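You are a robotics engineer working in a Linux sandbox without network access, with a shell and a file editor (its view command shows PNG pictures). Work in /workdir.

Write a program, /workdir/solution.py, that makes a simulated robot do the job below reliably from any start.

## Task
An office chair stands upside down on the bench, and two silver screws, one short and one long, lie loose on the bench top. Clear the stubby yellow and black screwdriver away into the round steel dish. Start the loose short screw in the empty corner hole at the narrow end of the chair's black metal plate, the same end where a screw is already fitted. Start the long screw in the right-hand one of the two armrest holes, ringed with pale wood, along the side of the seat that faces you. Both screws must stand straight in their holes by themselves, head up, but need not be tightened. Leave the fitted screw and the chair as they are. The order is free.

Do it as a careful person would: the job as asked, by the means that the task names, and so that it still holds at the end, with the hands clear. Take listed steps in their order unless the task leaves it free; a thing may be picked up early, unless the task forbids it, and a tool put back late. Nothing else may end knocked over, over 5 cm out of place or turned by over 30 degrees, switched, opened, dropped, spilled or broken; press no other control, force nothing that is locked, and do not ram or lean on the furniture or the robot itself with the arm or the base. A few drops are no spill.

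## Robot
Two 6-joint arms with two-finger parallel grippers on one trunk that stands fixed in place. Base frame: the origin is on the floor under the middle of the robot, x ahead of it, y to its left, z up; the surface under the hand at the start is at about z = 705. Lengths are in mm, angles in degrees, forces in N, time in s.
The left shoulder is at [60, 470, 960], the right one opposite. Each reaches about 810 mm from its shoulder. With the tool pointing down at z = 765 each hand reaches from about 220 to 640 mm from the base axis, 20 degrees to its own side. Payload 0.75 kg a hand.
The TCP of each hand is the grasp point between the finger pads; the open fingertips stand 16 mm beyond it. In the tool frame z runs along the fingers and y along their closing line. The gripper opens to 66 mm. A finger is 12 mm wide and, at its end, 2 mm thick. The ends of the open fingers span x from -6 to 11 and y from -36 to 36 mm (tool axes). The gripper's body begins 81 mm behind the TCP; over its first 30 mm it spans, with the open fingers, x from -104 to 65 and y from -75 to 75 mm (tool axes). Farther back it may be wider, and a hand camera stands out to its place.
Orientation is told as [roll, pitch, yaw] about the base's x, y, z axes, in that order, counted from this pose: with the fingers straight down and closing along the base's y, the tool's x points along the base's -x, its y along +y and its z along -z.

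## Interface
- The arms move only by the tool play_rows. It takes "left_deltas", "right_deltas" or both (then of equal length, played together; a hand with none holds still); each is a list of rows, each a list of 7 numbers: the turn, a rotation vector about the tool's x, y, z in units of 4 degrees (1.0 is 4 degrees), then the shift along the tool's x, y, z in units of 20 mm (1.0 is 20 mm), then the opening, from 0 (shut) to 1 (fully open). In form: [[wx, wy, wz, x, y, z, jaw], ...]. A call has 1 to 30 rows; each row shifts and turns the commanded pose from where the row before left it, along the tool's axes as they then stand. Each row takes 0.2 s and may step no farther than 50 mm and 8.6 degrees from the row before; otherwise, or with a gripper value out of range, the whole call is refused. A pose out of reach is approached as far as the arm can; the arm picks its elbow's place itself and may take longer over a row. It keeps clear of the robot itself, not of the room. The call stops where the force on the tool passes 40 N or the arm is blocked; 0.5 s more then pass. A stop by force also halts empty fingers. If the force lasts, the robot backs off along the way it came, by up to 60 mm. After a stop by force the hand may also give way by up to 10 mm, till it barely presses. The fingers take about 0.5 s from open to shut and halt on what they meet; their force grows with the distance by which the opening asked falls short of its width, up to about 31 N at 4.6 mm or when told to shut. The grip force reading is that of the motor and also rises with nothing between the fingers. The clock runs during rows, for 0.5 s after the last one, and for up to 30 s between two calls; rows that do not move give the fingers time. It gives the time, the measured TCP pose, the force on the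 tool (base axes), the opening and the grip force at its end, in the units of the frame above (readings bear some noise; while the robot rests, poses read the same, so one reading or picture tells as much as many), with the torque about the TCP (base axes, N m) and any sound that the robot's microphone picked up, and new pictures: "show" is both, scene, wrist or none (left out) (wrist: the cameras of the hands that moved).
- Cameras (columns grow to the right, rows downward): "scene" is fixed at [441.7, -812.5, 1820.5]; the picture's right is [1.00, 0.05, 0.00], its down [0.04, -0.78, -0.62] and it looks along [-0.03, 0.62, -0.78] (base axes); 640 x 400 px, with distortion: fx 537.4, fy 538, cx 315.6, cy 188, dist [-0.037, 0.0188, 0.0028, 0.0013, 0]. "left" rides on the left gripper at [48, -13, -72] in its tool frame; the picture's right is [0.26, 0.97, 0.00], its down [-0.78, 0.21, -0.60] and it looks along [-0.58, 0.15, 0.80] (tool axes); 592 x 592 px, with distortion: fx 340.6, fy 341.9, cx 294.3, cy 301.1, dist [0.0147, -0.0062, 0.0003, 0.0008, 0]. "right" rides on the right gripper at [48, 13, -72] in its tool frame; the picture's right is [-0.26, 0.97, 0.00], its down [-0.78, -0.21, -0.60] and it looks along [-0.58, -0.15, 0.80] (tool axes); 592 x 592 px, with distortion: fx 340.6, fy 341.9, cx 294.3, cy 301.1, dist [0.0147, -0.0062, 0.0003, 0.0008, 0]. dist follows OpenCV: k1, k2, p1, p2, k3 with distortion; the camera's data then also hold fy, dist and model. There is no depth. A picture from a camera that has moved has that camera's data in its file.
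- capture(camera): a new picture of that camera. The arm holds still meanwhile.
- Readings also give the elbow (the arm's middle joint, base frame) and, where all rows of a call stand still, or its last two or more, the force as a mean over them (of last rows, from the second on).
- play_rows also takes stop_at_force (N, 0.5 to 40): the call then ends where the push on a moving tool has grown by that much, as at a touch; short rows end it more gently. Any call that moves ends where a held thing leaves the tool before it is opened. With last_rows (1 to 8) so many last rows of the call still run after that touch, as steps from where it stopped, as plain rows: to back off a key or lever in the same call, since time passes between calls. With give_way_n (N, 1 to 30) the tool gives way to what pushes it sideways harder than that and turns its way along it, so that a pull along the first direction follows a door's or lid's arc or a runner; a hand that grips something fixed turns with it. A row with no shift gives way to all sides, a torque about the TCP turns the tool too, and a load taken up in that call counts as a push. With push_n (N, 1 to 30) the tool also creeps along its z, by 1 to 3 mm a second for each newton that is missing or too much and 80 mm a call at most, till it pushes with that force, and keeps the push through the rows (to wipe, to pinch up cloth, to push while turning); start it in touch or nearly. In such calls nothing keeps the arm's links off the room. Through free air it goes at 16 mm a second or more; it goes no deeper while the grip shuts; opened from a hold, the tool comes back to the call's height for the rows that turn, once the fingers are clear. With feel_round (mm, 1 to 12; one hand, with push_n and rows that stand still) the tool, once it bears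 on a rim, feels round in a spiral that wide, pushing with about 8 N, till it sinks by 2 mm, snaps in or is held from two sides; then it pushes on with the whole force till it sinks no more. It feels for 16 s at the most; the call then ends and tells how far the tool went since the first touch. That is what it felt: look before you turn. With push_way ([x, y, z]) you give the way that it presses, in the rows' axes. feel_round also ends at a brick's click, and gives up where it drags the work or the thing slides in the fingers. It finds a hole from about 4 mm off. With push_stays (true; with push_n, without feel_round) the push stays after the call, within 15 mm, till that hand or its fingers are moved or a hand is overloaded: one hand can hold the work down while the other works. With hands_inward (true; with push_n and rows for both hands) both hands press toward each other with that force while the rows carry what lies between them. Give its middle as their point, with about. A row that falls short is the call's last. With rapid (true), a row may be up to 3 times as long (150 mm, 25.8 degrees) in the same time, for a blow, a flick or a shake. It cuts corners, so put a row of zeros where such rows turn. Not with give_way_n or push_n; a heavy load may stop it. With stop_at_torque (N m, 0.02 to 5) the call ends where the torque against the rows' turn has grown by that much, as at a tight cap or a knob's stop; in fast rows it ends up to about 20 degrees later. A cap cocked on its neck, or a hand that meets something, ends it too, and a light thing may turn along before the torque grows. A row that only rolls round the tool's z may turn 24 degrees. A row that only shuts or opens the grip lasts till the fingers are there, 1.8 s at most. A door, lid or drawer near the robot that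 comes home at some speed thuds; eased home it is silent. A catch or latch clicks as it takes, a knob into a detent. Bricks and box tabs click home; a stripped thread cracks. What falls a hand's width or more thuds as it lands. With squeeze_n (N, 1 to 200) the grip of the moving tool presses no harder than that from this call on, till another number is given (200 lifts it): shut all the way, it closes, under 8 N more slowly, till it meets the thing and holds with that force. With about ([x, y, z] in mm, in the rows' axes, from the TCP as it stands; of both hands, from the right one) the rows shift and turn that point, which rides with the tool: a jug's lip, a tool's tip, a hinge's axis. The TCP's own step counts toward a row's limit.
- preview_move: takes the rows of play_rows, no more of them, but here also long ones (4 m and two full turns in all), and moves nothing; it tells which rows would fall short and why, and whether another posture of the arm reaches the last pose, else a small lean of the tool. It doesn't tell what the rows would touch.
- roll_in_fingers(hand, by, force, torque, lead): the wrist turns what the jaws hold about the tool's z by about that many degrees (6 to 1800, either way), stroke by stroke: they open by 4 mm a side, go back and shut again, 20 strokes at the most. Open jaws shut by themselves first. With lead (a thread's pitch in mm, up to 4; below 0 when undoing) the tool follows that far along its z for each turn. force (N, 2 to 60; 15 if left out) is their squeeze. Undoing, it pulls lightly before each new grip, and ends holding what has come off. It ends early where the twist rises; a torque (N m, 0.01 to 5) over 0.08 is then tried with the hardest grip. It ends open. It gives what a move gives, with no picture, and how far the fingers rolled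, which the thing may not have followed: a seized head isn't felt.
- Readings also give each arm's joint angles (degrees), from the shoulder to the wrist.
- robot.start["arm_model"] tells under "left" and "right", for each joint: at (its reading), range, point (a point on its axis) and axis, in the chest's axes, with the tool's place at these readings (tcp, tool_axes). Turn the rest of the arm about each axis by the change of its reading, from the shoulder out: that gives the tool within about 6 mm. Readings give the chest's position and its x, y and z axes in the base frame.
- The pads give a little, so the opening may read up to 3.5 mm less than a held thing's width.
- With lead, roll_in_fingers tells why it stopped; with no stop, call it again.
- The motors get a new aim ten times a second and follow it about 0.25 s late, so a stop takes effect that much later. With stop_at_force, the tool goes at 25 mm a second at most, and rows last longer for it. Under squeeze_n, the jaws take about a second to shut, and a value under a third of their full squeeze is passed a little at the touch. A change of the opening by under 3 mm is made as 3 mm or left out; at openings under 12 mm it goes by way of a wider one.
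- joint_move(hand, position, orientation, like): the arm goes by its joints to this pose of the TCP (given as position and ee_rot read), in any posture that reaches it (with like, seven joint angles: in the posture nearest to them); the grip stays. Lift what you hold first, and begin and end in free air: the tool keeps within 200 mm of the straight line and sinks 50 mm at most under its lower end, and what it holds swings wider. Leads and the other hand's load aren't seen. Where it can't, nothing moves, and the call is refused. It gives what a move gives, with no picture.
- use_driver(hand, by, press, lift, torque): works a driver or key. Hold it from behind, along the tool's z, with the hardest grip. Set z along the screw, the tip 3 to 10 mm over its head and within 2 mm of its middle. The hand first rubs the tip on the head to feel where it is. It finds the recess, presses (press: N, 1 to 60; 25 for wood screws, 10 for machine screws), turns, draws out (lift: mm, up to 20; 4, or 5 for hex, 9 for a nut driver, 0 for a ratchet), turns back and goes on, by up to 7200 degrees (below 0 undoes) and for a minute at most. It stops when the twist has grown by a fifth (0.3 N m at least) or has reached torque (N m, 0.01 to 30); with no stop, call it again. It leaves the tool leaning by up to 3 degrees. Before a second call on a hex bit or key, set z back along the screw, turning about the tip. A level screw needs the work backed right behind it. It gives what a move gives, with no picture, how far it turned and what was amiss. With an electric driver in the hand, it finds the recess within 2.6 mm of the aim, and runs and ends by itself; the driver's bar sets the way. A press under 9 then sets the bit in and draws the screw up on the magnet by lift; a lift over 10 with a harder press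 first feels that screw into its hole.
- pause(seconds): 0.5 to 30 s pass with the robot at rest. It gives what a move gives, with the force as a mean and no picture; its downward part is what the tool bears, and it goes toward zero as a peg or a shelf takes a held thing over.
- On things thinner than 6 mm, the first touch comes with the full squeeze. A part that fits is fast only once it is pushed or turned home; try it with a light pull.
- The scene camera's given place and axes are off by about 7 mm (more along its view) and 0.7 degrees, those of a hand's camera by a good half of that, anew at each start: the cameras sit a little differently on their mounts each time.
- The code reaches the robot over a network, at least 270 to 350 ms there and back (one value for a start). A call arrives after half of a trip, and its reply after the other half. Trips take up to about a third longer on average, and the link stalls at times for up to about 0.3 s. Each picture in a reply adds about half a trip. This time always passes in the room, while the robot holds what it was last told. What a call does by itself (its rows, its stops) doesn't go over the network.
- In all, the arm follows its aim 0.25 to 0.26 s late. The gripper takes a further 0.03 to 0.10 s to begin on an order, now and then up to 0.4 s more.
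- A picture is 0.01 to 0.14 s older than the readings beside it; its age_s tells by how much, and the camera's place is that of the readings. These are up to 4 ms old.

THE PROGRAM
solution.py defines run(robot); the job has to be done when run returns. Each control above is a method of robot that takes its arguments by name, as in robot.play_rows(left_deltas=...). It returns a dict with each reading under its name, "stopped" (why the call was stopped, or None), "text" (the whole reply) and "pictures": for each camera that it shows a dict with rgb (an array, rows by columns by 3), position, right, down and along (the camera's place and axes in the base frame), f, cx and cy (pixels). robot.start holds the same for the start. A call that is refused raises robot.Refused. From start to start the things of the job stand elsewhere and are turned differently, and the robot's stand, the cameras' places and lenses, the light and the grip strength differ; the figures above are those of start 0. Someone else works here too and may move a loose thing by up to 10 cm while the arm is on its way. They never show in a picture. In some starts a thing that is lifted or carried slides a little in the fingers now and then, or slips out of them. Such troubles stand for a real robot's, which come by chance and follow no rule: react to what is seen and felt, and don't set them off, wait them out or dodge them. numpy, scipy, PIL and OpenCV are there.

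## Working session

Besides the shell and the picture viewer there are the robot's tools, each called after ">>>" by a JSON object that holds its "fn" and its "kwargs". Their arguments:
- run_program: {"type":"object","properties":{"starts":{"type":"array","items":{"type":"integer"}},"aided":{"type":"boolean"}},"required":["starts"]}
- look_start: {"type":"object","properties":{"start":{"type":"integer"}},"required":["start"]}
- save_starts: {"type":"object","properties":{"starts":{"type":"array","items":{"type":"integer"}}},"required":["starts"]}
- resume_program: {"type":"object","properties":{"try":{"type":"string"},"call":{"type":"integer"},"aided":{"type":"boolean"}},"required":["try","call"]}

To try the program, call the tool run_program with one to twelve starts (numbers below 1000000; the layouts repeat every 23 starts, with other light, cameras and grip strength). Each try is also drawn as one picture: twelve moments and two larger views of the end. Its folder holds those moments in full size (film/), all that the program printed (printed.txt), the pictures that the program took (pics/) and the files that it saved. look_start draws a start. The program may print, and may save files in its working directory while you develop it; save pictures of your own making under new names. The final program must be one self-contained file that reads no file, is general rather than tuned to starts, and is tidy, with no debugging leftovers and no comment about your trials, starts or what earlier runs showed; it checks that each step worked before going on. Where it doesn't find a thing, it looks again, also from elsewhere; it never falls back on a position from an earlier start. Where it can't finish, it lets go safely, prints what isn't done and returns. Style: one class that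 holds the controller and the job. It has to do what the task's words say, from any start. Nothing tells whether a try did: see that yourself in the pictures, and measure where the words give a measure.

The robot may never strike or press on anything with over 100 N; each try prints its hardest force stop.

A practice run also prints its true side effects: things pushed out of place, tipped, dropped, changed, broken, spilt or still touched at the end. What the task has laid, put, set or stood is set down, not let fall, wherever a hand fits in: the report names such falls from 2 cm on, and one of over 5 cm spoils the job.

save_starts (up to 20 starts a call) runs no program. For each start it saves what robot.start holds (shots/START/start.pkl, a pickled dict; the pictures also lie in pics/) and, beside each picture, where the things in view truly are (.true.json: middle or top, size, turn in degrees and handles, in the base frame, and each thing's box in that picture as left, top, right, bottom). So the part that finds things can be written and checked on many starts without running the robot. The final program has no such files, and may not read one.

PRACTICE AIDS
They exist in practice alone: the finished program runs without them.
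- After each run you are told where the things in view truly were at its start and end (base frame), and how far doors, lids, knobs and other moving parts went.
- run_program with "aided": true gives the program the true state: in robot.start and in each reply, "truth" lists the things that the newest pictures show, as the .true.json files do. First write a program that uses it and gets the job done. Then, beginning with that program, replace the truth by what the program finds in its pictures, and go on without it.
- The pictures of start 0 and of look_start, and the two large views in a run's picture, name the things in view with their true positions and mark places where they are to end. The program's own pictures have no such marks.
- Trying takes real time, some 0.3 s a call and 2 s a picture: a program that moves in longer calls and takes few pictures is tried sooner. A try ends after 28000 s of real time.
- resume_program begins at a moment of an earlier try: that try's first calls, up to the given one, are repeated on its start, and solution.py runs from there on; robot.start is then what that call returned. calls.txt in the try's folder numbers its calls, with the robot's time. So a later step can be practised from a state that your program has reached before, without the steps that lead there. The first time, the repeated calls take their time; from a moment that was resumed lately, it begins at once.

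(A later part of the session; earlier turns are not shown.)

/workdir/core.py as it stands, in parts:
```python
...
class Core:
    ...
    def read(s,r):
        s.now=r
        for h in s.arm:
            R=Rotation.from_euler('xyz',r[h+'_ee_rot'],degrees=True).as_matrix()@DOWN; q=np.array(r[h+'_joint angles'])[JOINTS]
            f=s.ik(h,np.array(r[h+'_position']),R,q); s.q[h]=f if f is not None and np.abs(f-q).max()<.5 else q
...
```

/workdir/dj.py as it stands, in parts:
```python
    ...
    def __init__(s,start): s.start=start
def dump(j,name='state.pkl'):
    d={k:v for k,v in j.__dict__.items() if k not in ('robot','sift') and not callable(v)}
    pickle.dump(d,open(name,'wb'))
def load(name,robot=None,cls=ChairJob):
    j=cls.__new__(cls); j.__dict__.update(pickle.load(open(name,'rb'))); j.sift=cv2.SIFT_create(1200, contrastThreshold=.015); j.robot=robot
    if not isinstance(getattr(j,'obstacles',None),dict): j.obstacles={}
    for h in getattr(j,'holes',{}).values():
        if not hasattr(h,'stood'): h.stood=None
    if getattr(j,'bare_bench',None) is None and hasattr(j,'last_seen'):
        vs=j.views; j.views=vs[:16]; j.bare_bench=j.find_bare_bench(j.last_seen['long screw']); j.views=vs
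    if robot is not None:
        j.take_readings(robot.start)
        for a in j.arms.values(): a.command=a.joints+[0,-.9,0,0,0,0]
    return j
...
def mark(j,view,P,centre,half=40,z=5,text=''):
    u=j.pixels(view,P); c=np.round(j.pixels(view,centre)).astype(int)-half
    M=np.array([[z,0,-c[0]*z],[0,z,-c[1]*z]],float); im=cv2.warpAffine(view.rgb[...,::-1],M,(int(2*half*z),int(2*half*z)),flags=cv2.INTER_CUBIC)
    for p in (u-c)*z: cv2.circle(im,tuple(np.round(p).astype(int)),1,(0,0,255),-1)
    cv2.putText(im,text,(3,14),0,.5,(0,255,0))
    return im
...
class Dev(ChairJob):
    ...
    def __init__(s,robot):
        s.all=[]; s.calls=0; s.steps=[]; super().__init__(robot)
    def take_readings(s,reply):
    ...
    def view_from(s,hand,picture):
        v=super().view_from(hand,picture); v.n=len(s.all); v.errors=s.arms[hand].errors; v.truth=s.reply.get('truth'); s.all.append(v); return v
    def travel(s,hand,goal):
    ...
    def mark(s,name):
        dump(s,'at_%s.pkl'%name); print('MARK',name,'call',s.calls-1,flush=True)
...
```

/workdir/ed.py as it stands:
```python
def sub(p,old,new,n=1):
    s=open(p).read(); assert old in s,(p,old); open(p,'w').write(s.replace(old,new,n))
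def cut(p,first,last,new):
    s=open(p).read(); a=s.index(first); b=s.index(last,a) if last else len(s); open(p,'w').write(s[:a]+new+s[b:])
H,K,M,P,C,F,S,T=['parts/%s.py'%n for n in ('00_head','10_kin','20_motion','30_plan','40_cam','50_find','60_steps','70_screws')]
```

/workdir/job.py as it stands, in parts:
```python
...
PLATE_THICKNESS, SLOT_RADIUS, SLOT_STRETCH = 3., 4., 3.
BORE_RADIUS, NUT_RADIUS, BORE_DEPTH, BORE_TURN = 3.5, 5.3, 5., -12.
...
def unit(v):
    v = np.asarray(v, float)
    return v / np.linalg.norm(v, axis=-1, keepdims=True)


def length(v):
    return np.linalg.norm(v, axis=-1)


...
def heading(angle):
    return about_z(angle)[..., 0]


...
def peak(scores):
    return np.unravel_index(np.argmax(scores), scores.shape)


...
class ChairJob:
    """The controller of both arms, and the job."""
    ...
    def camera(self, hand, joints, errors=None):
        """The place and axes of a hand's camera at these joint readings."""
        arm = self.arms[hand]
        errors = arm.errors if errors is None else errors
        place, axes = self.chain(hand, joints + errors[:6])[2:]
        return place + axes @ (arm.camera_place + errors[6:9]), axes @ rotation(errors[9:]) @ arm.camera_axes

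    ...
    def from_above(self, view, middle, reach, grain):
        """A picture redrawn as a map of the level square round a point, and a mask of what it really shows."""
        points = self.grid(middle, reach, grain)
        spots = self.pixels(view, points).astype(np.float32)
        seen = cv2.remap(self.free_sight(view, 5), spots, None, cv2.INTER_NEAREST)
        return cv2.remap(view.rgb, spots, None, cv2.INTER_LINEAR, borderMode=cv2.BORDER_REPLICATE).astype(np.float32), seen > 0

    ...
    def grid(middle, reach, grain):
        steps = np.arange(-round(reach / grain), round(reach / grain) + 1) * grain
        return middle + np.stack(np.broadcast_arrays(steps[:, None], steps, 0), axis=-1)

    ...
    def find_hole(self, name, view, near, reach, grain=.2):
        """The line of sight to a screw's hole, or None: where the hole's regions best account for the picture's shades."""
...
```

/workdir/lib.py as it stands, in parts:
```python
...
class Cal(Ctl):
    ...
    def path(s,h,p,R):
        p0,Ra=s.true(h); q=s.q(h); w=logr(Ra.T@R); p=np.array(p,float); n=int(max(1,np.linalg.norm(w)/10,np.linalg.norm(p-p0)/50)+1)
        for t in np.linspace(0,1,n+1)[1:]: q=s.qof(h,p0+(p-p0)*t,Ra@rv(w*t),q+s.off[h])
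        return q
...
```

View /workdir/v.png

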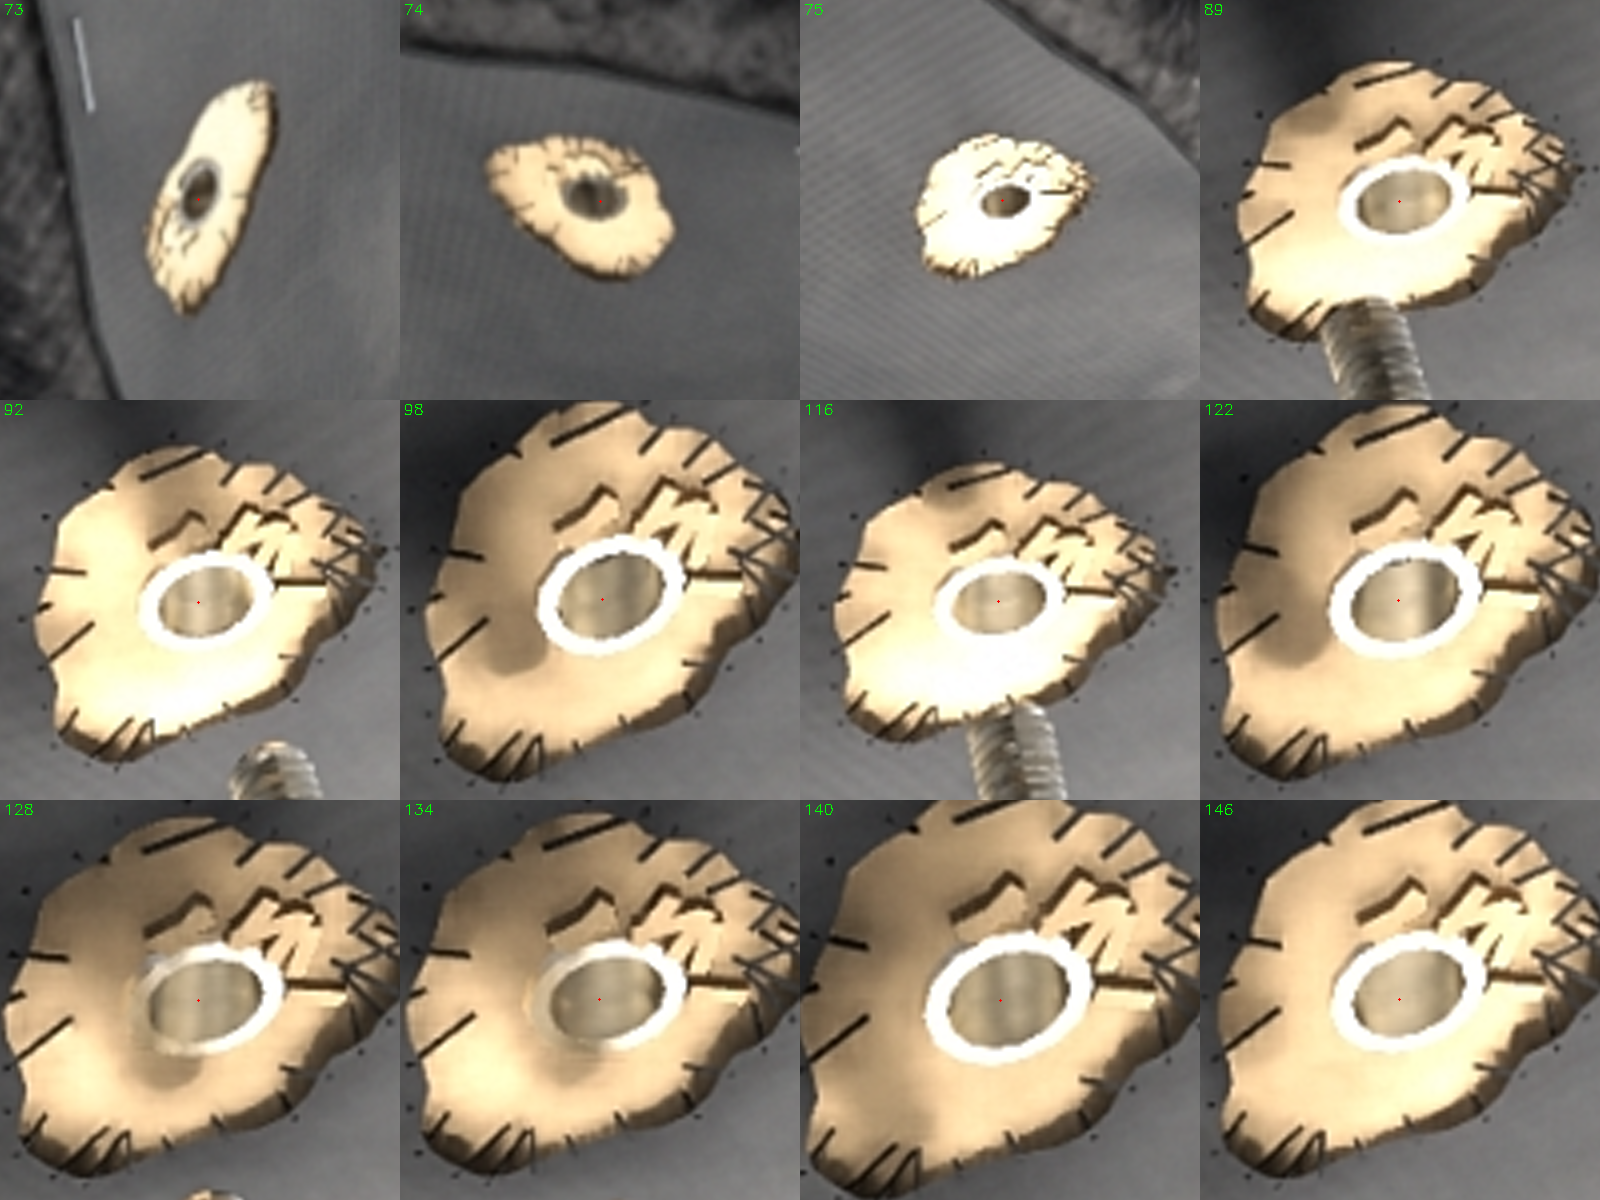

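```bash
cd /workdir; ls runs/055_start28/pics | head -8; sed -n 1,12p runs/055_start28/calls.txt; du -sh runs/* | sort -h | tail -30; for r in 055_start25 055_start26 055_start32; do ls -la runs/$r/state.pkl; done
```

```text
000_left.json
000_left.png
000_right.json
000_right.png
000_scene.json
000_scene.png
008_left.json
008_left.png
1 2.8 s play_rows
2 6.2 s play_rows
3 10.8 s play_rows
4 14.3 s play_rows
5 17.0 s play_rows
6 18.0 s play_rows
7 20.6 s play_rows
8 21.7 s play_rows
9 24.3 s play_rows
10 25.3 s play_rows
11 29.6 s play_rows
12 30.6 s play_rows
123M	runs/030_start9
143M	runs/052_start1
178M	runs/038_start3
178M	runs/039_start3
178M	runs/040_start3
201M	runs/036_start3
221M	runs/045_start3
237M	runs/037_start3
240M	runs/042_start3
267M	runs/031_start9
298M	runs/041_start3
323M	runs/034_start9
333M	runs/033_start9
370M	runs/044_start3
551M	runs/043_start3
617M	runs/054_start1
621M	runs/029_start1
683M	runs/029_start9
1.5G	runs/035_start3
2.0G	runs/046_start2
2.2G	runs/046_start14
2.3G	runs/055_start26
2.5G	runs/046_start1
2.6G	runs/035_start14
4.1G	runs/046_start3
4.1G	runs/046_start9
4.5G	runs/046_start4
4.7G	runs/055_start25
9.3G	runs/055_start32
19G	runs/055_start28
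-rw-r--r-- 1 agent agent 493368009 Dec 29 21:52 runs/055_start25/state.pkl
-rw-r--r-- 1 agent agent 301643985 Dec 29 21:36 runs/055_start26/state.pkl
-rw-r--r-- 1 agent agent 907258576 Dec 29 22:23 runs/055_start32/state.pkl
```

```bash
cd /workdir; python3 - <<'E'
from ed import *
cut('dj.py','def dump(','def load(','''def pack(v):
    d=dict(v.__dict__); d.pop('shade',None)
    if 'jpg' not in d: v.jpg=d['jpg']=cv2.imencode('.jpg',v.rgb,[cv2.IMWRITE_JPEG_QUALITY,98,cv2.IMWRITE_JPEG_SAMPLING_FACTOR,cv2.IMWRITE_JPEG_SAMPLING_FACTOR_444])[1]
    d.pop('rgb',None); return Record(**d)
def unpack(v):
    if not hasattr(v,'rgb'): v.rgb=cv2.imdecode(v.jpg,1)
    if not hasattr(v,'shade'): v.shade=np.log(cv2.GaussianBlur(np.float32(v.rgb[..., 0]), (0, 0), .6) + 25)
    return v
class Lazy(list):
    def __getitem__(s,i):
        r=list.__getitem__(s,i); return [unpack(Record(**v.__dict__)) for v in r] if isinstance(i,slice) else unpack(Record(**r.__dict__))
def dump(j,name='state.pkl'):
    d={k:v for k,v in j.__dict__.items() if k not in ('robot','sift') and not callable(v)}
    d['views']=[pack(v) for v in d['views']]; d['reply']={k:v for k,v in d['reply'].items() if k!='pictures'}
    d['all']=[pack(v) for v in list.__iter__(d.get('all',[]))] if name.endswith('state.pkl') else []
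    if not name.endswith('state.pkl'): d['steps']=[]
    pickle.dump(d,open(name,'wb'))
''')
sub('dj.py',"    if not isinstance(getattr(j,'obstacles'","    j.views=[unpack(v) for v in j.views]; j.all=Lazy(getattr(j,'all',[]))\n    if not isinstance(getattr(j,'obstacles'")
sub('dj.py',"s.all.append(v); return v","v.call=s.calls-1; s.all.append(pack(v)); return v")
sub('dj.py',"s.all=[]; s.calls=0","s.all=Lazy(); s.calls=0")
E
cat > slim.py <<'E'
from dj import *
import glob,gc
for f in sorted(glob.glob('runs/*/*.pkl')):
    if os.path.getsize(f)<15e6: continue
    r=f.split('/')[1]
    if r[:3]<'055' and not f.endswith('state.pkl'):
        os.remove(f); continue
    try:
        j=ChairJob.__new__(ChairJob); j.__dict__.update(pickle.load(open(f,'rb')))
        if f.endswith('state.pkl') and getattr(j,'all',None) and not hasattr(j.all[0],'rgb'): continue
        dump(j,f)
    except Exception as e: print(f,repr(e)[:80])
    del j; gc.collect()
E
time python3 slim.py; df -h . | tail -1; du -sh runs
```

```text
/dev/vda        252G  6.6G   75G   9% /
4.8G	runs
real	1m45.197s
user	0m22.536s
sys	0m14.587s
```

```bash
cd /workdir; cat > t51.py <<'E'
from dj import *
import glob
data=[]
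for f in sorted(glob.glob('runs/04[6-9]*/state.pkl')+glob.glob('runs/05*/state.pkl')):
    j=load(f)
    log=open(os.path.dirname(f)+'/log.txt').read()
    import re
    for name,hole in j.holes.items():
        P=np.mean([l.place for l in hole.looks],0); n=0
        ids=[(int(m.group(1)),m.group(2)) for m in re.finditer(r'find_hole\[<view \w+ (\d+)>\] = (.*) @',log)]
        got=[]
        for i,res in ids:
            if i>=len(j.all): continue
            v=list.__getitem__(j.all,i)
            for a,e in ((v.hand,v.errors),): j.arms[a].errors=e
            eye,ax=j.camera(v.hand,v.joints)
            if length(eye-P)<330 and unit(P-eye)@ax[:,2]>.85 and min(length(eye-np.mean([l.place for l in h.looks],0)) for h in j.holes.values())>=length(eye-P)-60: got.append((v,res))
        got=got[:3]+got[3::max(1,len(got)//7)][:7]
        for v,res in got: data.append(Record(run=f.split('/')[1],name=name,view=v,res=res,P=P,arms=j.arms,chair=j.chair))
        print(f,name,len(got))
pickle.dump(data,open('holes.pkl','wb')); print(len(data))
E
python3 t51.py
```

```text
runs/046_start1/state.pkl short screw 10
runs/046_start1/state.pkl long screw 5
runs/046_start14/state.pkl short screw 8
runs/046_start14/state.pkl long screw 8
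runs/046_start2/state.pkl short screw 10
runs/046_start2/state.pkl long screw 4
runs/046_start3/state.pkl short screw 10
runs/046_start3/state.pkl long screw 7
runs/046_start4/state.pkl short screw 9
runs/046_start4/state.pkl long screw 10
runs/046_start9/state.pkl short screw 10
runs/046_start9/state.pkl long screw 9
runs/054_start1/state.pkl short screw 10
runs/055_start25/state.pkl short screw 9
runs/055_start25/state.pkl long screw 8
runs/055_start26/state.pkl short screw 5
runs/055_start26/state.pkl long screw 6
runs/055_start28/state.pkl short screw 9
runs/055_start28/state.pkl long screw 10
runs/055_start32/state.pkl short screw 10
runs/055_start32/state.pkl long screw 10
177
```

```bash
cd /workdir; cat > t52.py <<'E'
from dj import *
data=pickle.load(open('holes.pkl','rb'))
def hole_edges(self,name,spots,drift):
    if name=='long screw':
        return [(length(spots)-r, True) for r in (BORE_RADIUS,NUT_RADIUS)]
    under = spots + PLATE_THICKNESS * drift
    top, bottom = (length(np.maximum(np.abs(u @ self.chair.axes[:2, :2]) - [0, SLOT_STRETCH], 0)) - SLOT_RADIUS for u in (spots, under))
    inside=(top<-.4)&(bottom<-.4)
    return [(top,True),(bottom,top<-.4),(length(under)-BORE_RADIUS,inside),(length(under)-NUT_RADIUS,inside)]
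def find_hole2(self,name,view,near,reach,grain=.2,eps=.05,sig=.3):
    eye = self.camera(view.hand, view.joints)[0]
    spots = self.grid(np.zeros(3), 9, grain)[..., :2]
    def slope(p): a,b=np.gradient(p,grain,axis=(0,1)); return a+1j*b
    edges=hole_edges(self,name,spots,(near - eye)[:2] / (eye - near)[2])
    ws=[np.exp(-(d/sig)**2)*vis for d,vis in edges]
    kernel=sum(w*slope(d)**2 for w,(d,vis) in zip(ws,edges))/np.sum(ws)
    picture, seen = self.from_above(view, near, reach + 9, grain)
    g=slope(np.log(cv2.GaussianBlur(picture,(0,0),1)+25))
    field=(g**2).mean(-1)/((np.abs(g)**2).mean(-1)+eps**2)
    score=cv2.filter2D(field.real,-1,kernel.real)+cv2.filter2D(field.imag,-1,kernel.imag)
    points = self.grid(near, reach + 9, grain)
    score*=(length(points - near) < reach) & ndimage.minimum_filter(seen, int(14 / grain))
    p=points[peak(score)]
    second=(score*(length(points-p)>2.5)).max()
    return Record(place=p,score=score.max(),second=second)
if __name__=='__main__':
    j=ChairJob.__new__(ChairJob); ims={'short screw':[],'long screw':[]}
    for d in data:
        j.arms=d.arms; j.chair=d.chair; v=unpack(d.view); j.arms[v.hand].errors=v.errors
        a=j.find_hole(d.name,v,d.P,20); b=find_hole2(j,d.name,v,d.P,20)
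        print(d.run,d.name[:5],v.n,'old',a and ('%.2f'%a.score,(a.place-d.P)[:2]),'new %.2f %.2f'%(b.score,b.second),(b.place-d.P)[:2])
E
python3 t52.py | tr -s ' ' | sed 's/array//; s/_start//'
```

```text
0461 short 22 old ('0.77', ([ 0.4, -0.6])) new 0.49 0.28 [ 0.6 -1.4]
0461 short 23 old ('0.80', ([0.4, 0.4])) new 0.64 0.29 [0. 0.4]
0461 short 31 old ('0.74', ([ 0.6, -1.4])) new 0.56 0.41 [ 0.6 -1. ]
0461 short 32 old ('0.71', ([ 0.6, -1.4])) new 0.61 0.34 [ 0.4 -1. ]
0461 short 35 old ('0.72', ([ 0.4, -1.2])) new 0.56 0.32 [ 0.4 -0.8]
0461 short 41 old ('0.69', ([ 0.2, -1.6])) new 0.59 0.30 [ 0.6 -1.8]
0461 short 44 old ('0.66', ([ 0.4, -1.8])) new 0.54 0.28 [ 0.6 -2.4]
0461 short 47 old ('0.76', ([ 0. , -1.6])) new 0.57 0.28 [ 0.4 -1.8]
0461 short 56 old ('0.66', ([ 0.6, -1.2])) new 0.53 0.28 [ 0.4 -0.8]
0461 short 59 old ('0.73', ([ 0.4, -1.4])) new 0.57 0.32 [ 0.4 -1. ]
0461 long 65 old ('0.90', ([-0.6, 0.2])) new 0.66 0.31 [-0.8 0.2]
0461 long 66 old ('0.85', ([ 0. , -0.2])) new 0.66 0.26 [-0.2 -0.2]
0461 long 67 old ('0.84', ([0.6, 0.4])) new 0.68 0.28 [0.6 0.4]
0461 long 81 old ('0.66', ([ 4., -2.])) new 0.57 0.30 [ 3.6 -1.8]
0461 long 85 old ('0.69', ([ 3.4, -1.6])) new 0.59 0.31 [ 3.4 -1.6]
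04614 short 22 old ('0.78', ([ 0.2, -0.2])) new 0.56 0.27 [0.2 0.2]
04614 short 23 old ('0.75', ([0.2, 0.2])) new 0.55 0.38 [-0.2 1. ]
04614 short 26 old ('0.76', ([ 0.4, -0.2])) new 0.53 0.27 [0.2 0.2]
04614 short 27 old ('0.79', ([0.4, 0.2])) new 0.61 0.28 [0. 0.6]
04614 short 49 old ('0.70', ([-0.4, -0.2])) new 0.48 0.34 [-0.6 0.6]
04614 short 50 old ('0.70', ([-0.4, 0. ])) new 0.55 0.34 [-0.8 0.4]
04614 short 51 old ('0.64', ([ 0. , -0.4])) new 0.52 0.33 [-0.2 0. ]
04614 short 52 old ('0.66', ([-0.2, 0. ])) new 0.54 0.32 [-0.2 0.6]
04614 long 57 old ('0.87', ([ 0.6, -2.6])) new 0.61 0.35 [ 1. -2.4]
04614 long 58 old ('0.87', ([ 1.2, -1.4])) new 0.61 0.30 [ 1.4 -1.4]
04614 long 59 old ('0.87', ([-4. , 0.8])) new 0.46 0.26 [-4.8 0.6]
04614 long 83 old ('0.43', ([-3.8, 0.8])) new 0.51 0.25 [-4. 1.]
04614 long 106 old ('0.43', ([ 2.4, -5.2])) new 0.50 0.27 [-3.8 0.4]
04614 long 110 old ('0.45', ([-3.4, 0.6])) new 0.59 0.32 [-3.4 0.6]
04614 long 111 old ('0.44', ([-3.6, 0.6])) new 0.64 0.23 [-3.6 0.4]
04614 long 112 old ('0.43', ([-3.6, 0.6])) new 0.64 0.26 [-3.6 0.6]
0462 short 22 old ('0.76', ([ 0.8, -1.2])) new 0.59 0.25 [ 0.8 -1.8]
0462 short 23 old ('0.81', ([2.4, 1. ])) new 0.57 0.28 [2. 0.2]
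0462 short 31 old ('0.44', ([-8.6, 9.4])) new 0.35 0.29 [ 2. -2.2]
0462 short 32 old ('0.57', ([ 1. , -2.4])) new 0.57 0.28 [ 1.6 -2.4]
0462 short 33 old ('0.65', ([ 1. , -2.4])) new 0.53 0.29 [ 1.2 -2.6]
0462 short 37 old ('0.68', ([ 1.4, -2.4])) new 0.53 0.33 [ 2. -2.2]
0462 short 38 old ('0.68', ([ 1.2, -1.8])) new 0.55 0.30 [ 1.4 -1.8]
0462 short 39 old ('0.60', ([ 1.8, -2.8])) new 0.54 0.27 [ 2. -2.6]
0462 short 40 old ('0.63', ([ 1.2, -2.6])) new 0.53 0.28 [ 1.6 -2.2]
0462 short 42 old ('0.56', ([ 0.8, -2.4])) new 0.56 0.27 [ 1.2 -2.4]
0462 long 47 old ('0.94', ([0.6, 0. ])) new 0.68 0.33 [0.6 0.4]
0462 long 48 old ('0.89', ([ 0. , -0.2])) new 0.74 0.34 [ 0.2 -0.4]
0462 long 49 old ('0.88', ([-0.4, -0.2])) new 0.74 0.31 [-0.4 0. ]
0462 long 92 old ('0.59', ([0.8, 0.2])) new 0.53 0.34 [0.6 0.6]
0463 short 22 old ('0.77', ([-0.8, 0.4])) new 0.50 0.30 [-0.6 -0.6]
0463 short 23 old ('0.75', ([-1.6, 0. ])) new 0.49 0.33 [-2.4 0. ]
0463 short 38 old ('0.75', ([-1.2, 0.2])) new 0.56 0.25 [-1. -0.4]
0463 short 39 old ('0.79', ([-1. , 0.6])) new 0.58 0.27 [-0.8 -0.2]
0463 short 48 old ('0.69', ([-1., 0.])) new 0.55 0.26 [-1.2 -0.2]
0463 short 63 old ('0.84', ([-1. , 0.6])) new 0.58 0.31 [-0.8 0. ]
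0463 short 75 old ('0.81', ([-0.4, 0.2])) new 0.54 0.24 [-0.4 -0.4]
0463 short 90 old ('0.77', ([-1. , 0.4])) new 0.58 0.26 [-1. -0.2]
0463 short 117 old ('0.72', ([-0.8, 0.4])) new 0.55 0.25 [-1. -0.2]
0463 short 135 old ('0.81', ([-1. , 0.6])) new 0.56 0.25 [-0.8 0. ]
0463 long 165 old ('0.92', ([-0.8, 0.4])) new 0.66 0.30 [-0.8 0.4]
0463 long 166 old ('0.84', ([-1.6, -0.6])) new 0.64 0.33 [-1.6 -0.8]
0463 long 167 old ('0.90', ([1.8, 1.6])) new 0.79 0.28 [2. 1.6]
0463 long 179 old ('0.61', ([-0.8, -0.2])) new 0.52 0.30 [-1.4 -0.2]
0463 long 180 old ('0.54', ([-1. , 0.2])) new 0.49 0.32 [-1.4 0.2]
0463 long 184 old ('0.72', ([-1. , -0.2])) new 0.55 0.31 [-1.6 0. ]
0463 long 188 old ('0.59', ([-1.2, -0.4])) new 0.50 0.34 [-1.6 -0.4]
0464 short 22 old ('0.71', ([-0.4, -0.2])) new 0.64 0.29 [-0.4 -0.2]
0464 short 23 old ('0.75', ([0.2, 0.4])) new 0.53 0.25 [-0.2 0.4]
0464 short 24 old ('0.81', ([0.8, 0. ])) new 0.62 0.27 [ 0.6 -0.2]
0464 short 35 old ('0.73', ([0.8, 0.2])) new 0.54 0.43 [ 1.2 -0.2]
0464 short 83 old ('0.70', ([1.2, 0. ])) new 0.47 0.37 [ 1.6 -0.4]
0464 short 85 old ('0.69', ([1.4, 0. ])) new 0.53 0.35 [ 1.2 -0.2]
0464 short 87 old ('0.69', ([1.2, 0. ])) new 0.48 0.33 [0.8 0. ]
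0464 short 89 old ('0.68', ([1.2, 0. ])) new 0.50 0.36 [0.8 0. ]
0464 short 91 old ('0.66', ([ 1.4, -0.2])) new 0.48 0.33 [ 1. -0.2]
0464 long 94 old ('0.76', ([-0.4, 0.2])) new 0.60 0.34 [-0.8 0.6]
0464 long 95 old ('0.84', ([0., 0.])) new 0.66 0.28 [-0.6 0.2]
0464 long 96 old ('0.89', ([0.6, 0.2])) new 0.72 0.29 [0.8 0.4]
0464 long 112 old ('0.47', ([1., 0.])) new 0.45 0.24 [0. 0.]
0464 long 115 old None new 0.43 0.32 [0.2 0.2]
0464 long 118 old ('0.47', ([1.6, 0.4])) new 0.42 0.33 [0.4 0.2]
0464 long 121 old ('0.39', ([1.6, 0.4])) new 0.43 0.34 [0.4 0.2]
0464 long 124 old ('0.40', ([1.2, 0.2])) new 0.42 0.32 [0.6 0.2]
0464 long 127 old ('0.44', ([0.8, 0. ])) new 0.40 0.31 [0.2 0.4]
0464 long 142 old ('0.40', ([0.8, 0.2])) new 0.44 0.35 [0.2 0.2]
0469 short 22 old ('0.76', ([-1., 0.])) new 0.58 0.32 [-1. 0.2]
0469 short 23 old ('0.71', ([1.8, 1. ])) new 0.44 0.36 [1. 1.4]
0469 short 34 old ('0.80', ([ 0.2, -0.4])) new 0.60 0.27 [-0.2 0.2]
0469 short 38 old ('0.79', ([ 0.2, -0.8])) new 0.56 0.26 [ 0. -0.6]
0469 short 59 old ('0.83', ([ 0. , -0.4])) new 0.58 0.27 [ 0. -0.2]
0469 short 77 old ('0.82', ([-0.2, -0.4])) new 0.58 0.30 [-0.2 -0.2]
0469 short 95 old ('0.77', ([ 0.2, -0.2])) new 0.57 0.29 [0.2 0. ]
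0469 short 101 old ('0.74', ([0.2, 0. ])) new 0.56 0.29 [0. 0.]
0469 short 116 old ('0.82', ([ 0.8, -0.4])) new 0.50 0.35 [ 0.8 -0.4]
0469 short 225 old ('0.77', ([-0.4, -0.4])) new 0.55 0.30 [-0.6 -0.6]
0469 long 142 old ('0.91', ([-0.4, -0.8])) new 0.71 0.32 [-0.4 -0.8]
0469 long 143 old ('0.86', ([-0.2, 1. ])) new 0.69 0.31 [-0.2 0.6]
0469 long 144 old ('0.88', ([ 0.4, -0.4])) new 0.85 0.35 [ 0.6 -0.4]
0469 long 173 old ('0.61', ([ 0.6, -0.4])) new 0.65 0.31 [ 0.6 -0.4]
0469 long 174 old ('0.61', ([ 0.4, -0.4])) new 0.81 0.35 [ 0.4 -0.6]
0469 long 178 old ('0.51', ([ 0.2, -0.8])) new 0.80 0.31 [ 0.2 -0.8]
0469 long 182 old ('0.57', ([ 0.2, -0.8])) new 0.81 0.32 [ 0.2 -1. ]
0469 long 186 old ('0.54', ([ -6.8, -16.6])) new 0.81 0.36 [ 0.6 -0.4]
0469 long 190 old ('0.59', ([ 0.4, -0.6])) new 0.78 0.30 [ 0.4 -0.8]
0541 short 0 old ('0.77', ([ 0.2, -0.4])) new 0.52 0.27 [ 0.4 -1.4]
0541 short 1 old ('0.84', ([0.8, 0.4])) new 0.64 0.34 [0.4 0.4]
0541 short 2 old ('0.80', ([-1.2, -0.8])) new 0.62 0.26 [-1.4 -1.2]
0541 short 9 old ('0.68', ([ 0.6, -0.8])) new 0.62 0.36 [ 0.8 -0.4]
0541 short 15 old ('0.65', ([ 0.8, -0.6])) new 0.51 0.29 [ 0.4 -1.8]
0541 short 21 old ('0.73', ([ 0.8, -1. ])) new 0.53 0.28 [ 0.4 -1.6]
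0541 short 27 old ('0.68', ([ 1., -1.])) new 0.53 0.31 [ 0.6 -2. ]
0541 short 33 old ('0.77', ([ 0.8, -0.8])) new 0.57 0.33 [ 0.6 -1.8]
0541 short 39 old ('0.72', ([ 0.4, -0.6])) new 0.56 0.33 [ 0.6 -1.6]
0541 short 52 old ('0.78', ([ 0.8, -0.8])) new 0.60 0.34 [ 0.8 -0.6]
05525 short 22 old ('0.79', ([ 0.8, -0.8])) new 0.55 0.24 [ 0.6 -1.6]
05525 short 23 old ('0.75', ([1. , 0.4])) new 0.57 0.31 [0.6 0.4]
05525 short 38 old ('0.65', ([ 1.8, -2. ])) new 0.52 0.23 [ 1.8 -2.4]
05525 short 41 old ('0.64', ([ 1.8, -1.6])) new 0.54 0.26 [ 1.8 -2. ]
05525 short 47 old ('0.71', ([ 1.8, -2. ])) new 0.60 0.33 [ 1.8 -2. ]
05525 short 53 old ('0.71', ([ 1.4, -1.6])) new 0.45 0.25 [ 1.2 -1.2]
05525 short 59 old ('0.68', ([ 1.8, -1.6])) new 0.52 0.24 [ 1.4 -2. ]
05525 short 76 old ('0.65', ([ 1.6, -1.8])) new 0.54 0.25 [ 1.4 -2.4]
05525 short 82 old ('0.70', ([ 2.2, -1.6])) new 0.57 0.28 [ 2.2 -2. ]
05525 long 148 old ('0.91', ([-0.6, 0.4])) new 0.69 0.33 [-0.8 0.6]
05525 long 149 old ('0.86', ([0.2, 0. ])) new 0.64 0.30 [0.2 0.2]
05525 long 150 old ('0.85', ([0.2, 0.2])) new 0.68 0.30 [0.4 0.4]
05525 long 168 old ('0.53', ([0.8, 0.2])) new 0.45 0.31 [0.2 0. ]
05525 long 171 old ('0.53', ([1.2, 0. ])) new 0.44 0.34 [ 0.4 -0.4]
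05525 long 174 old ('0.46', ([ 1. , -0.6])) new 0.36 0.34 [0.2 0.2]
05525 long 177 old ('0.40', ([ -6.4, -16.4])) new 0.35 0.27 [0.2 0.2]
05525 long 180 old ('0.42', ([ -3.2, -17.8])) new 0.43 0.30 [0.2 0.2]
05526 short 22 old ('0.82', ([-1.8, 1.4])) new 0.58 0.27 [-2. 0.4]
05526 short 23 old ('0.74', ([-3.2, -0.6])) new 0.55 0.34 [-3.6 -1.2]
05526 short 38 old ('0.79', ([-3. , 1.8])) new 0.58 0.29 [-3.4 2.2]
05526 short 41 old ('0.75', ([-3.4, 1.8])) new 0.54 0.37 [-3.4 1.4]
05526 short 44 old ('0.76', ([-3.4, 1.4])) new 0.59 0.40 [-3.2 1.4]
05526 long 49 old ('0.91', ([-1.8, 1.6])) new 0.65 0.33 [-2. 1.8]
05526 long 50 old ('0.84', ([-2. , -1.8])) new 0.61 0.28 [-2.4 -1.6]
05526 long 51 old ('0.86', ([3. , 3.2])) new 0.82 0.30 [3.2 3.4]
05526 long 62 old ('0.50', ([-3.2, 0.4])) new 0.51 0.31 [-3.8 0.4]
05526 long 65 old ('0.46', ([13.8, 2.8])) new 0.42 0.24 [-4. 0.2]
05526 long 68 old ('0.48', ([-3.2, 0. ])) new 0.50 0.29 [-3.8 0.2]
05528 short 22 old ('0.86', ([0.2, 0.6])) new 0.52 0.39 [0.2 0.8]
05528 short 23 old ('0.72', ([-0.6, 0. ])) new 0.51 0.41 [-0.8 0.8]
05528 short 39 old ('0.67', ([-1.6, -0.6])) new 0.55 0.31 [-1.8 0. ]
05528 short 42 old ('0.71', ([-1.8, 0. ])) new 0.56 0.32 [-2. 0.4]
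05528 short 48 old ('0.70', ([-1.4, -0.4])) new 0.54 0.34 [-1.6 -0.2]
05528 short 65 old ('0.64', ([-1.8, -0.2])) new 0.53 0.32 [-1.8 0.6]
05528 short 561 old ('0.74', ([-1.4, -0.8])) new 0.54 0.33 [-1.4 -0.2]
05528 short 567 old ('0.72', ([-2., 0.])) new 0.58 0.33 [-2. 0.6]
05528 short 573 old ('0.70', ([-1.4, -0.2])) new 0.53 0.31 [-1.6 0.2]
05528 long 22 old ('0.74', ([2.8, 0.8])) new 0.47 0.41 [12.2 -0.6]
05528 long 73 old ('0.92', ([0.6, 0. ])) new 0.66 0.35 [0.6 0.2]
05528 long 74 old ('0.92', ([-1. , -0.4])) new 0.73 0.31 [-1. -0.2]
05528 long 75 old ('0.84', ([0.4, 0.6])) new 0.38 0.25 [0.8 0.2]
05528 long 98 old ('0.39', ([0. , 0.8])) new 0.73 0.33 [0. 0.6]
05528 long 128 old ('0.33', ([-16.8, 0.6])) new 0.56 0.28 [0.4 0.2]
05528 long 198 old ('0.42', ([-16.4, -10. ])) new 0.68 0.29 [0.2 0.2]
05528 long 213 old ('0.43', ([-10.2, -14.6])) new 0.73 0.29 [0.2 0. ]
05528 long 222 old ('0.31', ([ -8. , -13.4])) new 0.66 0.28 [0.2 0. ]
05528 long 506 old ('0.35', ([-17.4, -0.2])) new 0.67 0.32 [0. 0.]
05532 short 22 old ('0.84', ([-1. , -0.6])) new 0.54 0.27 [-1. -1.]
05532 short 23 old ('0.77', ([1. , 1.8])) new 0.51 0.40 [0.6 1.8]
05532 short 34 old ('0.87', ([ 0.6, -0.6])) new 0.64 0.34 [ 0.4 -0.4]
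05532 short 37 old ('0.84', ([ 0.2, -0.6])) new 0.55 0.33 [ 0.2 -0.4]
05532 short 61 old ('0.82', ([ 0.4, -0.4])) new 0.58 0.35 [ 0.2 -0.2]
05532 short 82 old ('0.84', ([ 0.2, -0.2])) new 0.62 0.34 [0.2 0. ]
05532 short 116 old ('0.91', ([ 1.4, -1. ])) new 0.60 0.41 [ 1. -1.]
05532 short 140 old ('0.76', ([ 0.6, -0.4])) new 0.54 0.34 [ 0.4 -0.2]
05532 short 175 old ('0.84', ([ 0.6, -0.4])) new 0.62 0.34 [0.4 0. ]
05532 short 283 old ('0.82', ([ 0.6, -0.4])) new 0.56 0.35 [0.4 0. ]
05532 long 180 old ('0.87', ([-0.4, 0.8])) new 0.60 0.30 [-0.6 1. ]
05532 long 181 old ('0.82', ([ 0.2, -0.6])) new 0.57 0.30 [-0.2 -0.6]
05532 long 182 old ('0.81', ([0. , 0.4])) new 0.73 0.31 [0.2 0.6]
05532 long 193 old ('0.58', ([1.2, 1.6])) new 0.58 0.24 [1.2 1.6]
05532 long 196 old ('0.53', ([1. , 1.6])) new 0.59 0.25 [1. 1.4]
05532 long 199 old ('0.42', ([0.8, 1.2])) new 0.60 0.23 [0.8 1. ]
05532 long 205 old ('0.35', ([10.4, 1.6])) new 0.56 0.28 [1. 1.2]
05532 long 211 old ('0.45', ([ 6.4, -18. ])) new 0.69 0.28 [1.2 1.2]
05532 long 228 old ('0.55', ([1., 1.])) new 0.58 0.29 [1. 0.8]
05532 long 234 old ('0.39', ([1.4, 1.6])) new 0.61 0.26 [1.2 1.4]
```

```bash
cd /workdir; cat > t53.py <<'E'
from t52 import *
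j=ChairJob.__new__(ChairJob); ims=[]
want={('046_start4',112),('046_start4',127),('055_start25',174),('055_start25',177),('055_start26',65),('055_start28',75),('046_start3',180),('046_start14',106),('046_start2',92),('046_start1',81),('055_start32',205),('046_start9',186)}
for d in data:
    if (d.run,d.view.n) not in want or d.name!='long screw': continue
    j.arms=d.arms; j.chair=d.chair; v=unpack(d.view); j.arms[v.hand].errors=v.errors
    b=find_hole2(j,d.name,v,d.P,20)
    a=np.arange(0,360,20)
    ims.append(mark(j,v,np.vstack([b.place+r*heading(a) for r in (3.5,5.3)]),b.place,half=25,z=7,text='%s %d %.2f'%(d.run,v.n,b.score)))
cv2.imwrite('v.png',np.vstack([np.hstack(ims[k:k+4]) for k in range(0,12,4)]))
E
python3 t53.py
```

```text
(no output)
```

View /workdir/v.png

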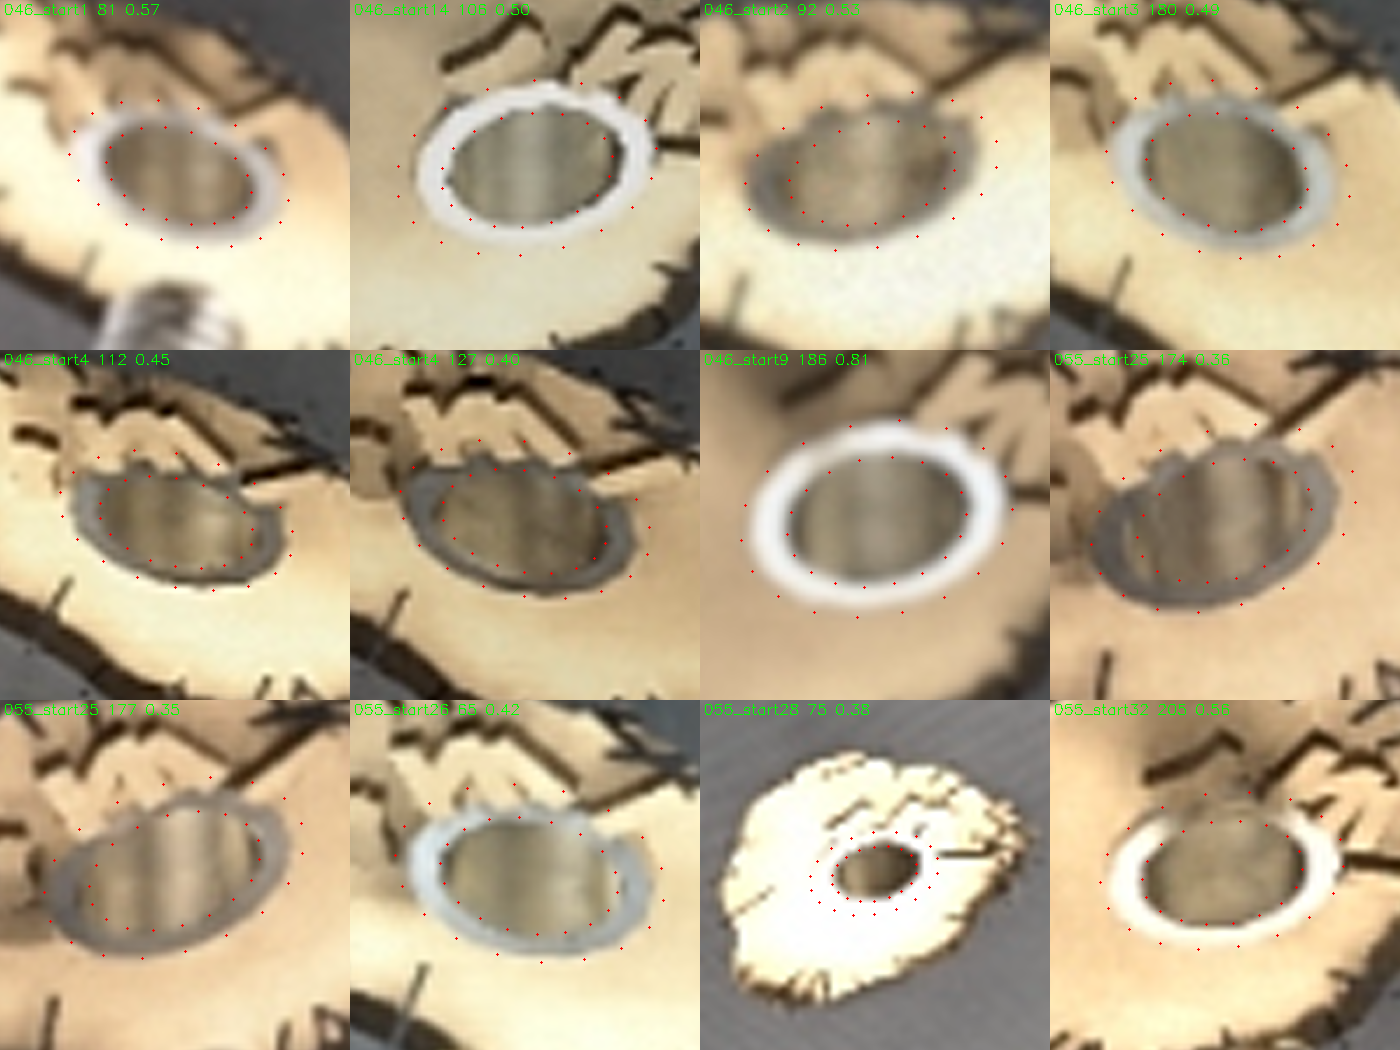

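```bash
cd /workdir; cat > t54.py <<'E'
from dj import *
data=[d for d in pickle.load(open('holes.pkl','rb')) if d.name=='long screw' and d.view.n!=22]
j=ChairJob.__new__(ChairJob); pre=[]
grain=.2
for d in data:
    j.arms=d.arms; j.chair=d.chair; v=unpack(d.view); j.arms[v.hand].errors=v.errors
    pre.append(j.from_above(v,d.P,20+7,grain))
spots=j.grid(np.zeros(3),7,grain)[...,:2]; pts=j.grid(np.zeros(3),27,grain)
def slope(p): a,b=np.gradient(p,grain,axis=(0,1)); return a+1j*b
def test(r1=3.6,r2=5.,eps=.05,sig=.3,ch=0,bl=1):
    z=spots@[1,1j]; w=sum(np.exp(-((abs(z)-r)/sig)**2) for r in (r1,r2)); k=w*(z/(abs(z)+1e-9))**2/w.sum(); out=[]
    for pic,seen in pre:
        L=np.log(cv2.GaussianBlur(pic,(0,0),bl)+25); L=np.dstack([L.mean(2),ch*(L[...,0]-L[...,2])]) if ch else L
        g=slope(L); f=(g**2).sum(-1)/((abs(g)**2).sum(-1)+eps**2*(1 if ch else 3))
        s=(cv2.filter2D(f.real,-1,k.real)+cv2.filter2D(f.imag,-1,k.imag))*(length(pts)<20)*ndimage.minimum_filter(seen,70)
        p=pts[peak(s)]; out.append((s.max(),(s*(length(pts-p)>2.5)).max(),length(p)))
    o=np.array(out); print((r1,r2,eps,sig,ch,bl),'min %.2f p10 %.2f med %.2f | second max %.2f med %.2f | gap min %.2f | far %.1f'%(o[:,0].min(),np.percentile(o[:,0],10),np.median(o[:,0]),o[:,1].max(),np.median(o[:,1]),(o[:,0]-o[:,1]).min(),o[:,2].max()))
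test(3.5,5.3); test(); test(3.7,4.9); test(3.6,4.8); test(3.5,4.9); test(ch=1.5); test(ch=3); test(ch=1.5,eps=.025); test(ch=1.5,eps=.1); test(ch=1.5,sig=.2); test(ch=1.5,bl=.5);test(ch=1.5,bl=1.6)
E
python3 t54.py
```

```text
(3.5, 5.3, 0.05, 0.3, 0, 1) min 0.35 p10 0.43 med 0.61 | second max 0.36 med 0.31 | gap min 0.02 | far 4.8
(3.6, 5.0, 0.05, 0.3, 0, 1) min 0.45 p10 0.53 med 0.71 | second max 0.36 med 0.31 | gap min 0.14 | far 4.5
(3.7, 4.9, 0.05, 0.3, 0, 1) min 0.47 p10 0.56 med 0.73 | second max 0.38 med 0.31 | gap min 0.18 | far 4.5
(3.6, 4.8, 0.05, 0.3, 0, 1) min 0.48 p10 0.57 med 0.74 | second max 0.38 med 0.32 | gap min 0.13 | far 4.4
(3.5, 4.9, 0.05, 0.3, 0, 1) min 0.46 p10 0.54 med 0.71 | second max 0.37 med 0.31 | gap min 0.14 | far 4.4
(3.6, 5.0, 0.05, 0.3, 1.5, 1) min 0.48 p10 0.64 med 0.79 | second max 0.42 med 0.33 | gap min 0.19 | far 4.4
(3.6, 5.0, 0.05, 0.3, 3, 1) min 0.50 p10 0.70 med 0.83 | second max 0.50 med 0.36 | gap min 0.18 | far 4.4
(3.6, 5.0, 0.025, 0.3, 1.5, 1) min 0.50 p10 0.66 med 0.82 | second max 0.47 med 0.37 | gap min 0.14 | far 4.4
(3.6, 5.0, 0.1, 0.3, 1.5, 1) min 0.44 p10 0.59 med 0.73 | second max 0.35 med 0.29 | gap min 0.19 | far 4.4
(3.6, 5.0, 0.05, 0.2, 1.5, 1) min 0.49 p10 0.65 med 0.80 | second max 0.43 med 0.34 | gap min 0.19 | far 4.4
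(3.6, 5.0, 0.05, 0.3, 1.5, 0.5) min 0.48 p10 0.61 med 0.76 | second max 0.40 med 0.31 | gap min 0.22 | far 4.4
(3.6, 5.0, 0.05, 0.3, 1.5, 1.6) min 0.50 p10 0.65 med 0.81 | second max 0.44 med 0.35 | gap min 0.15 | far 4.4
```

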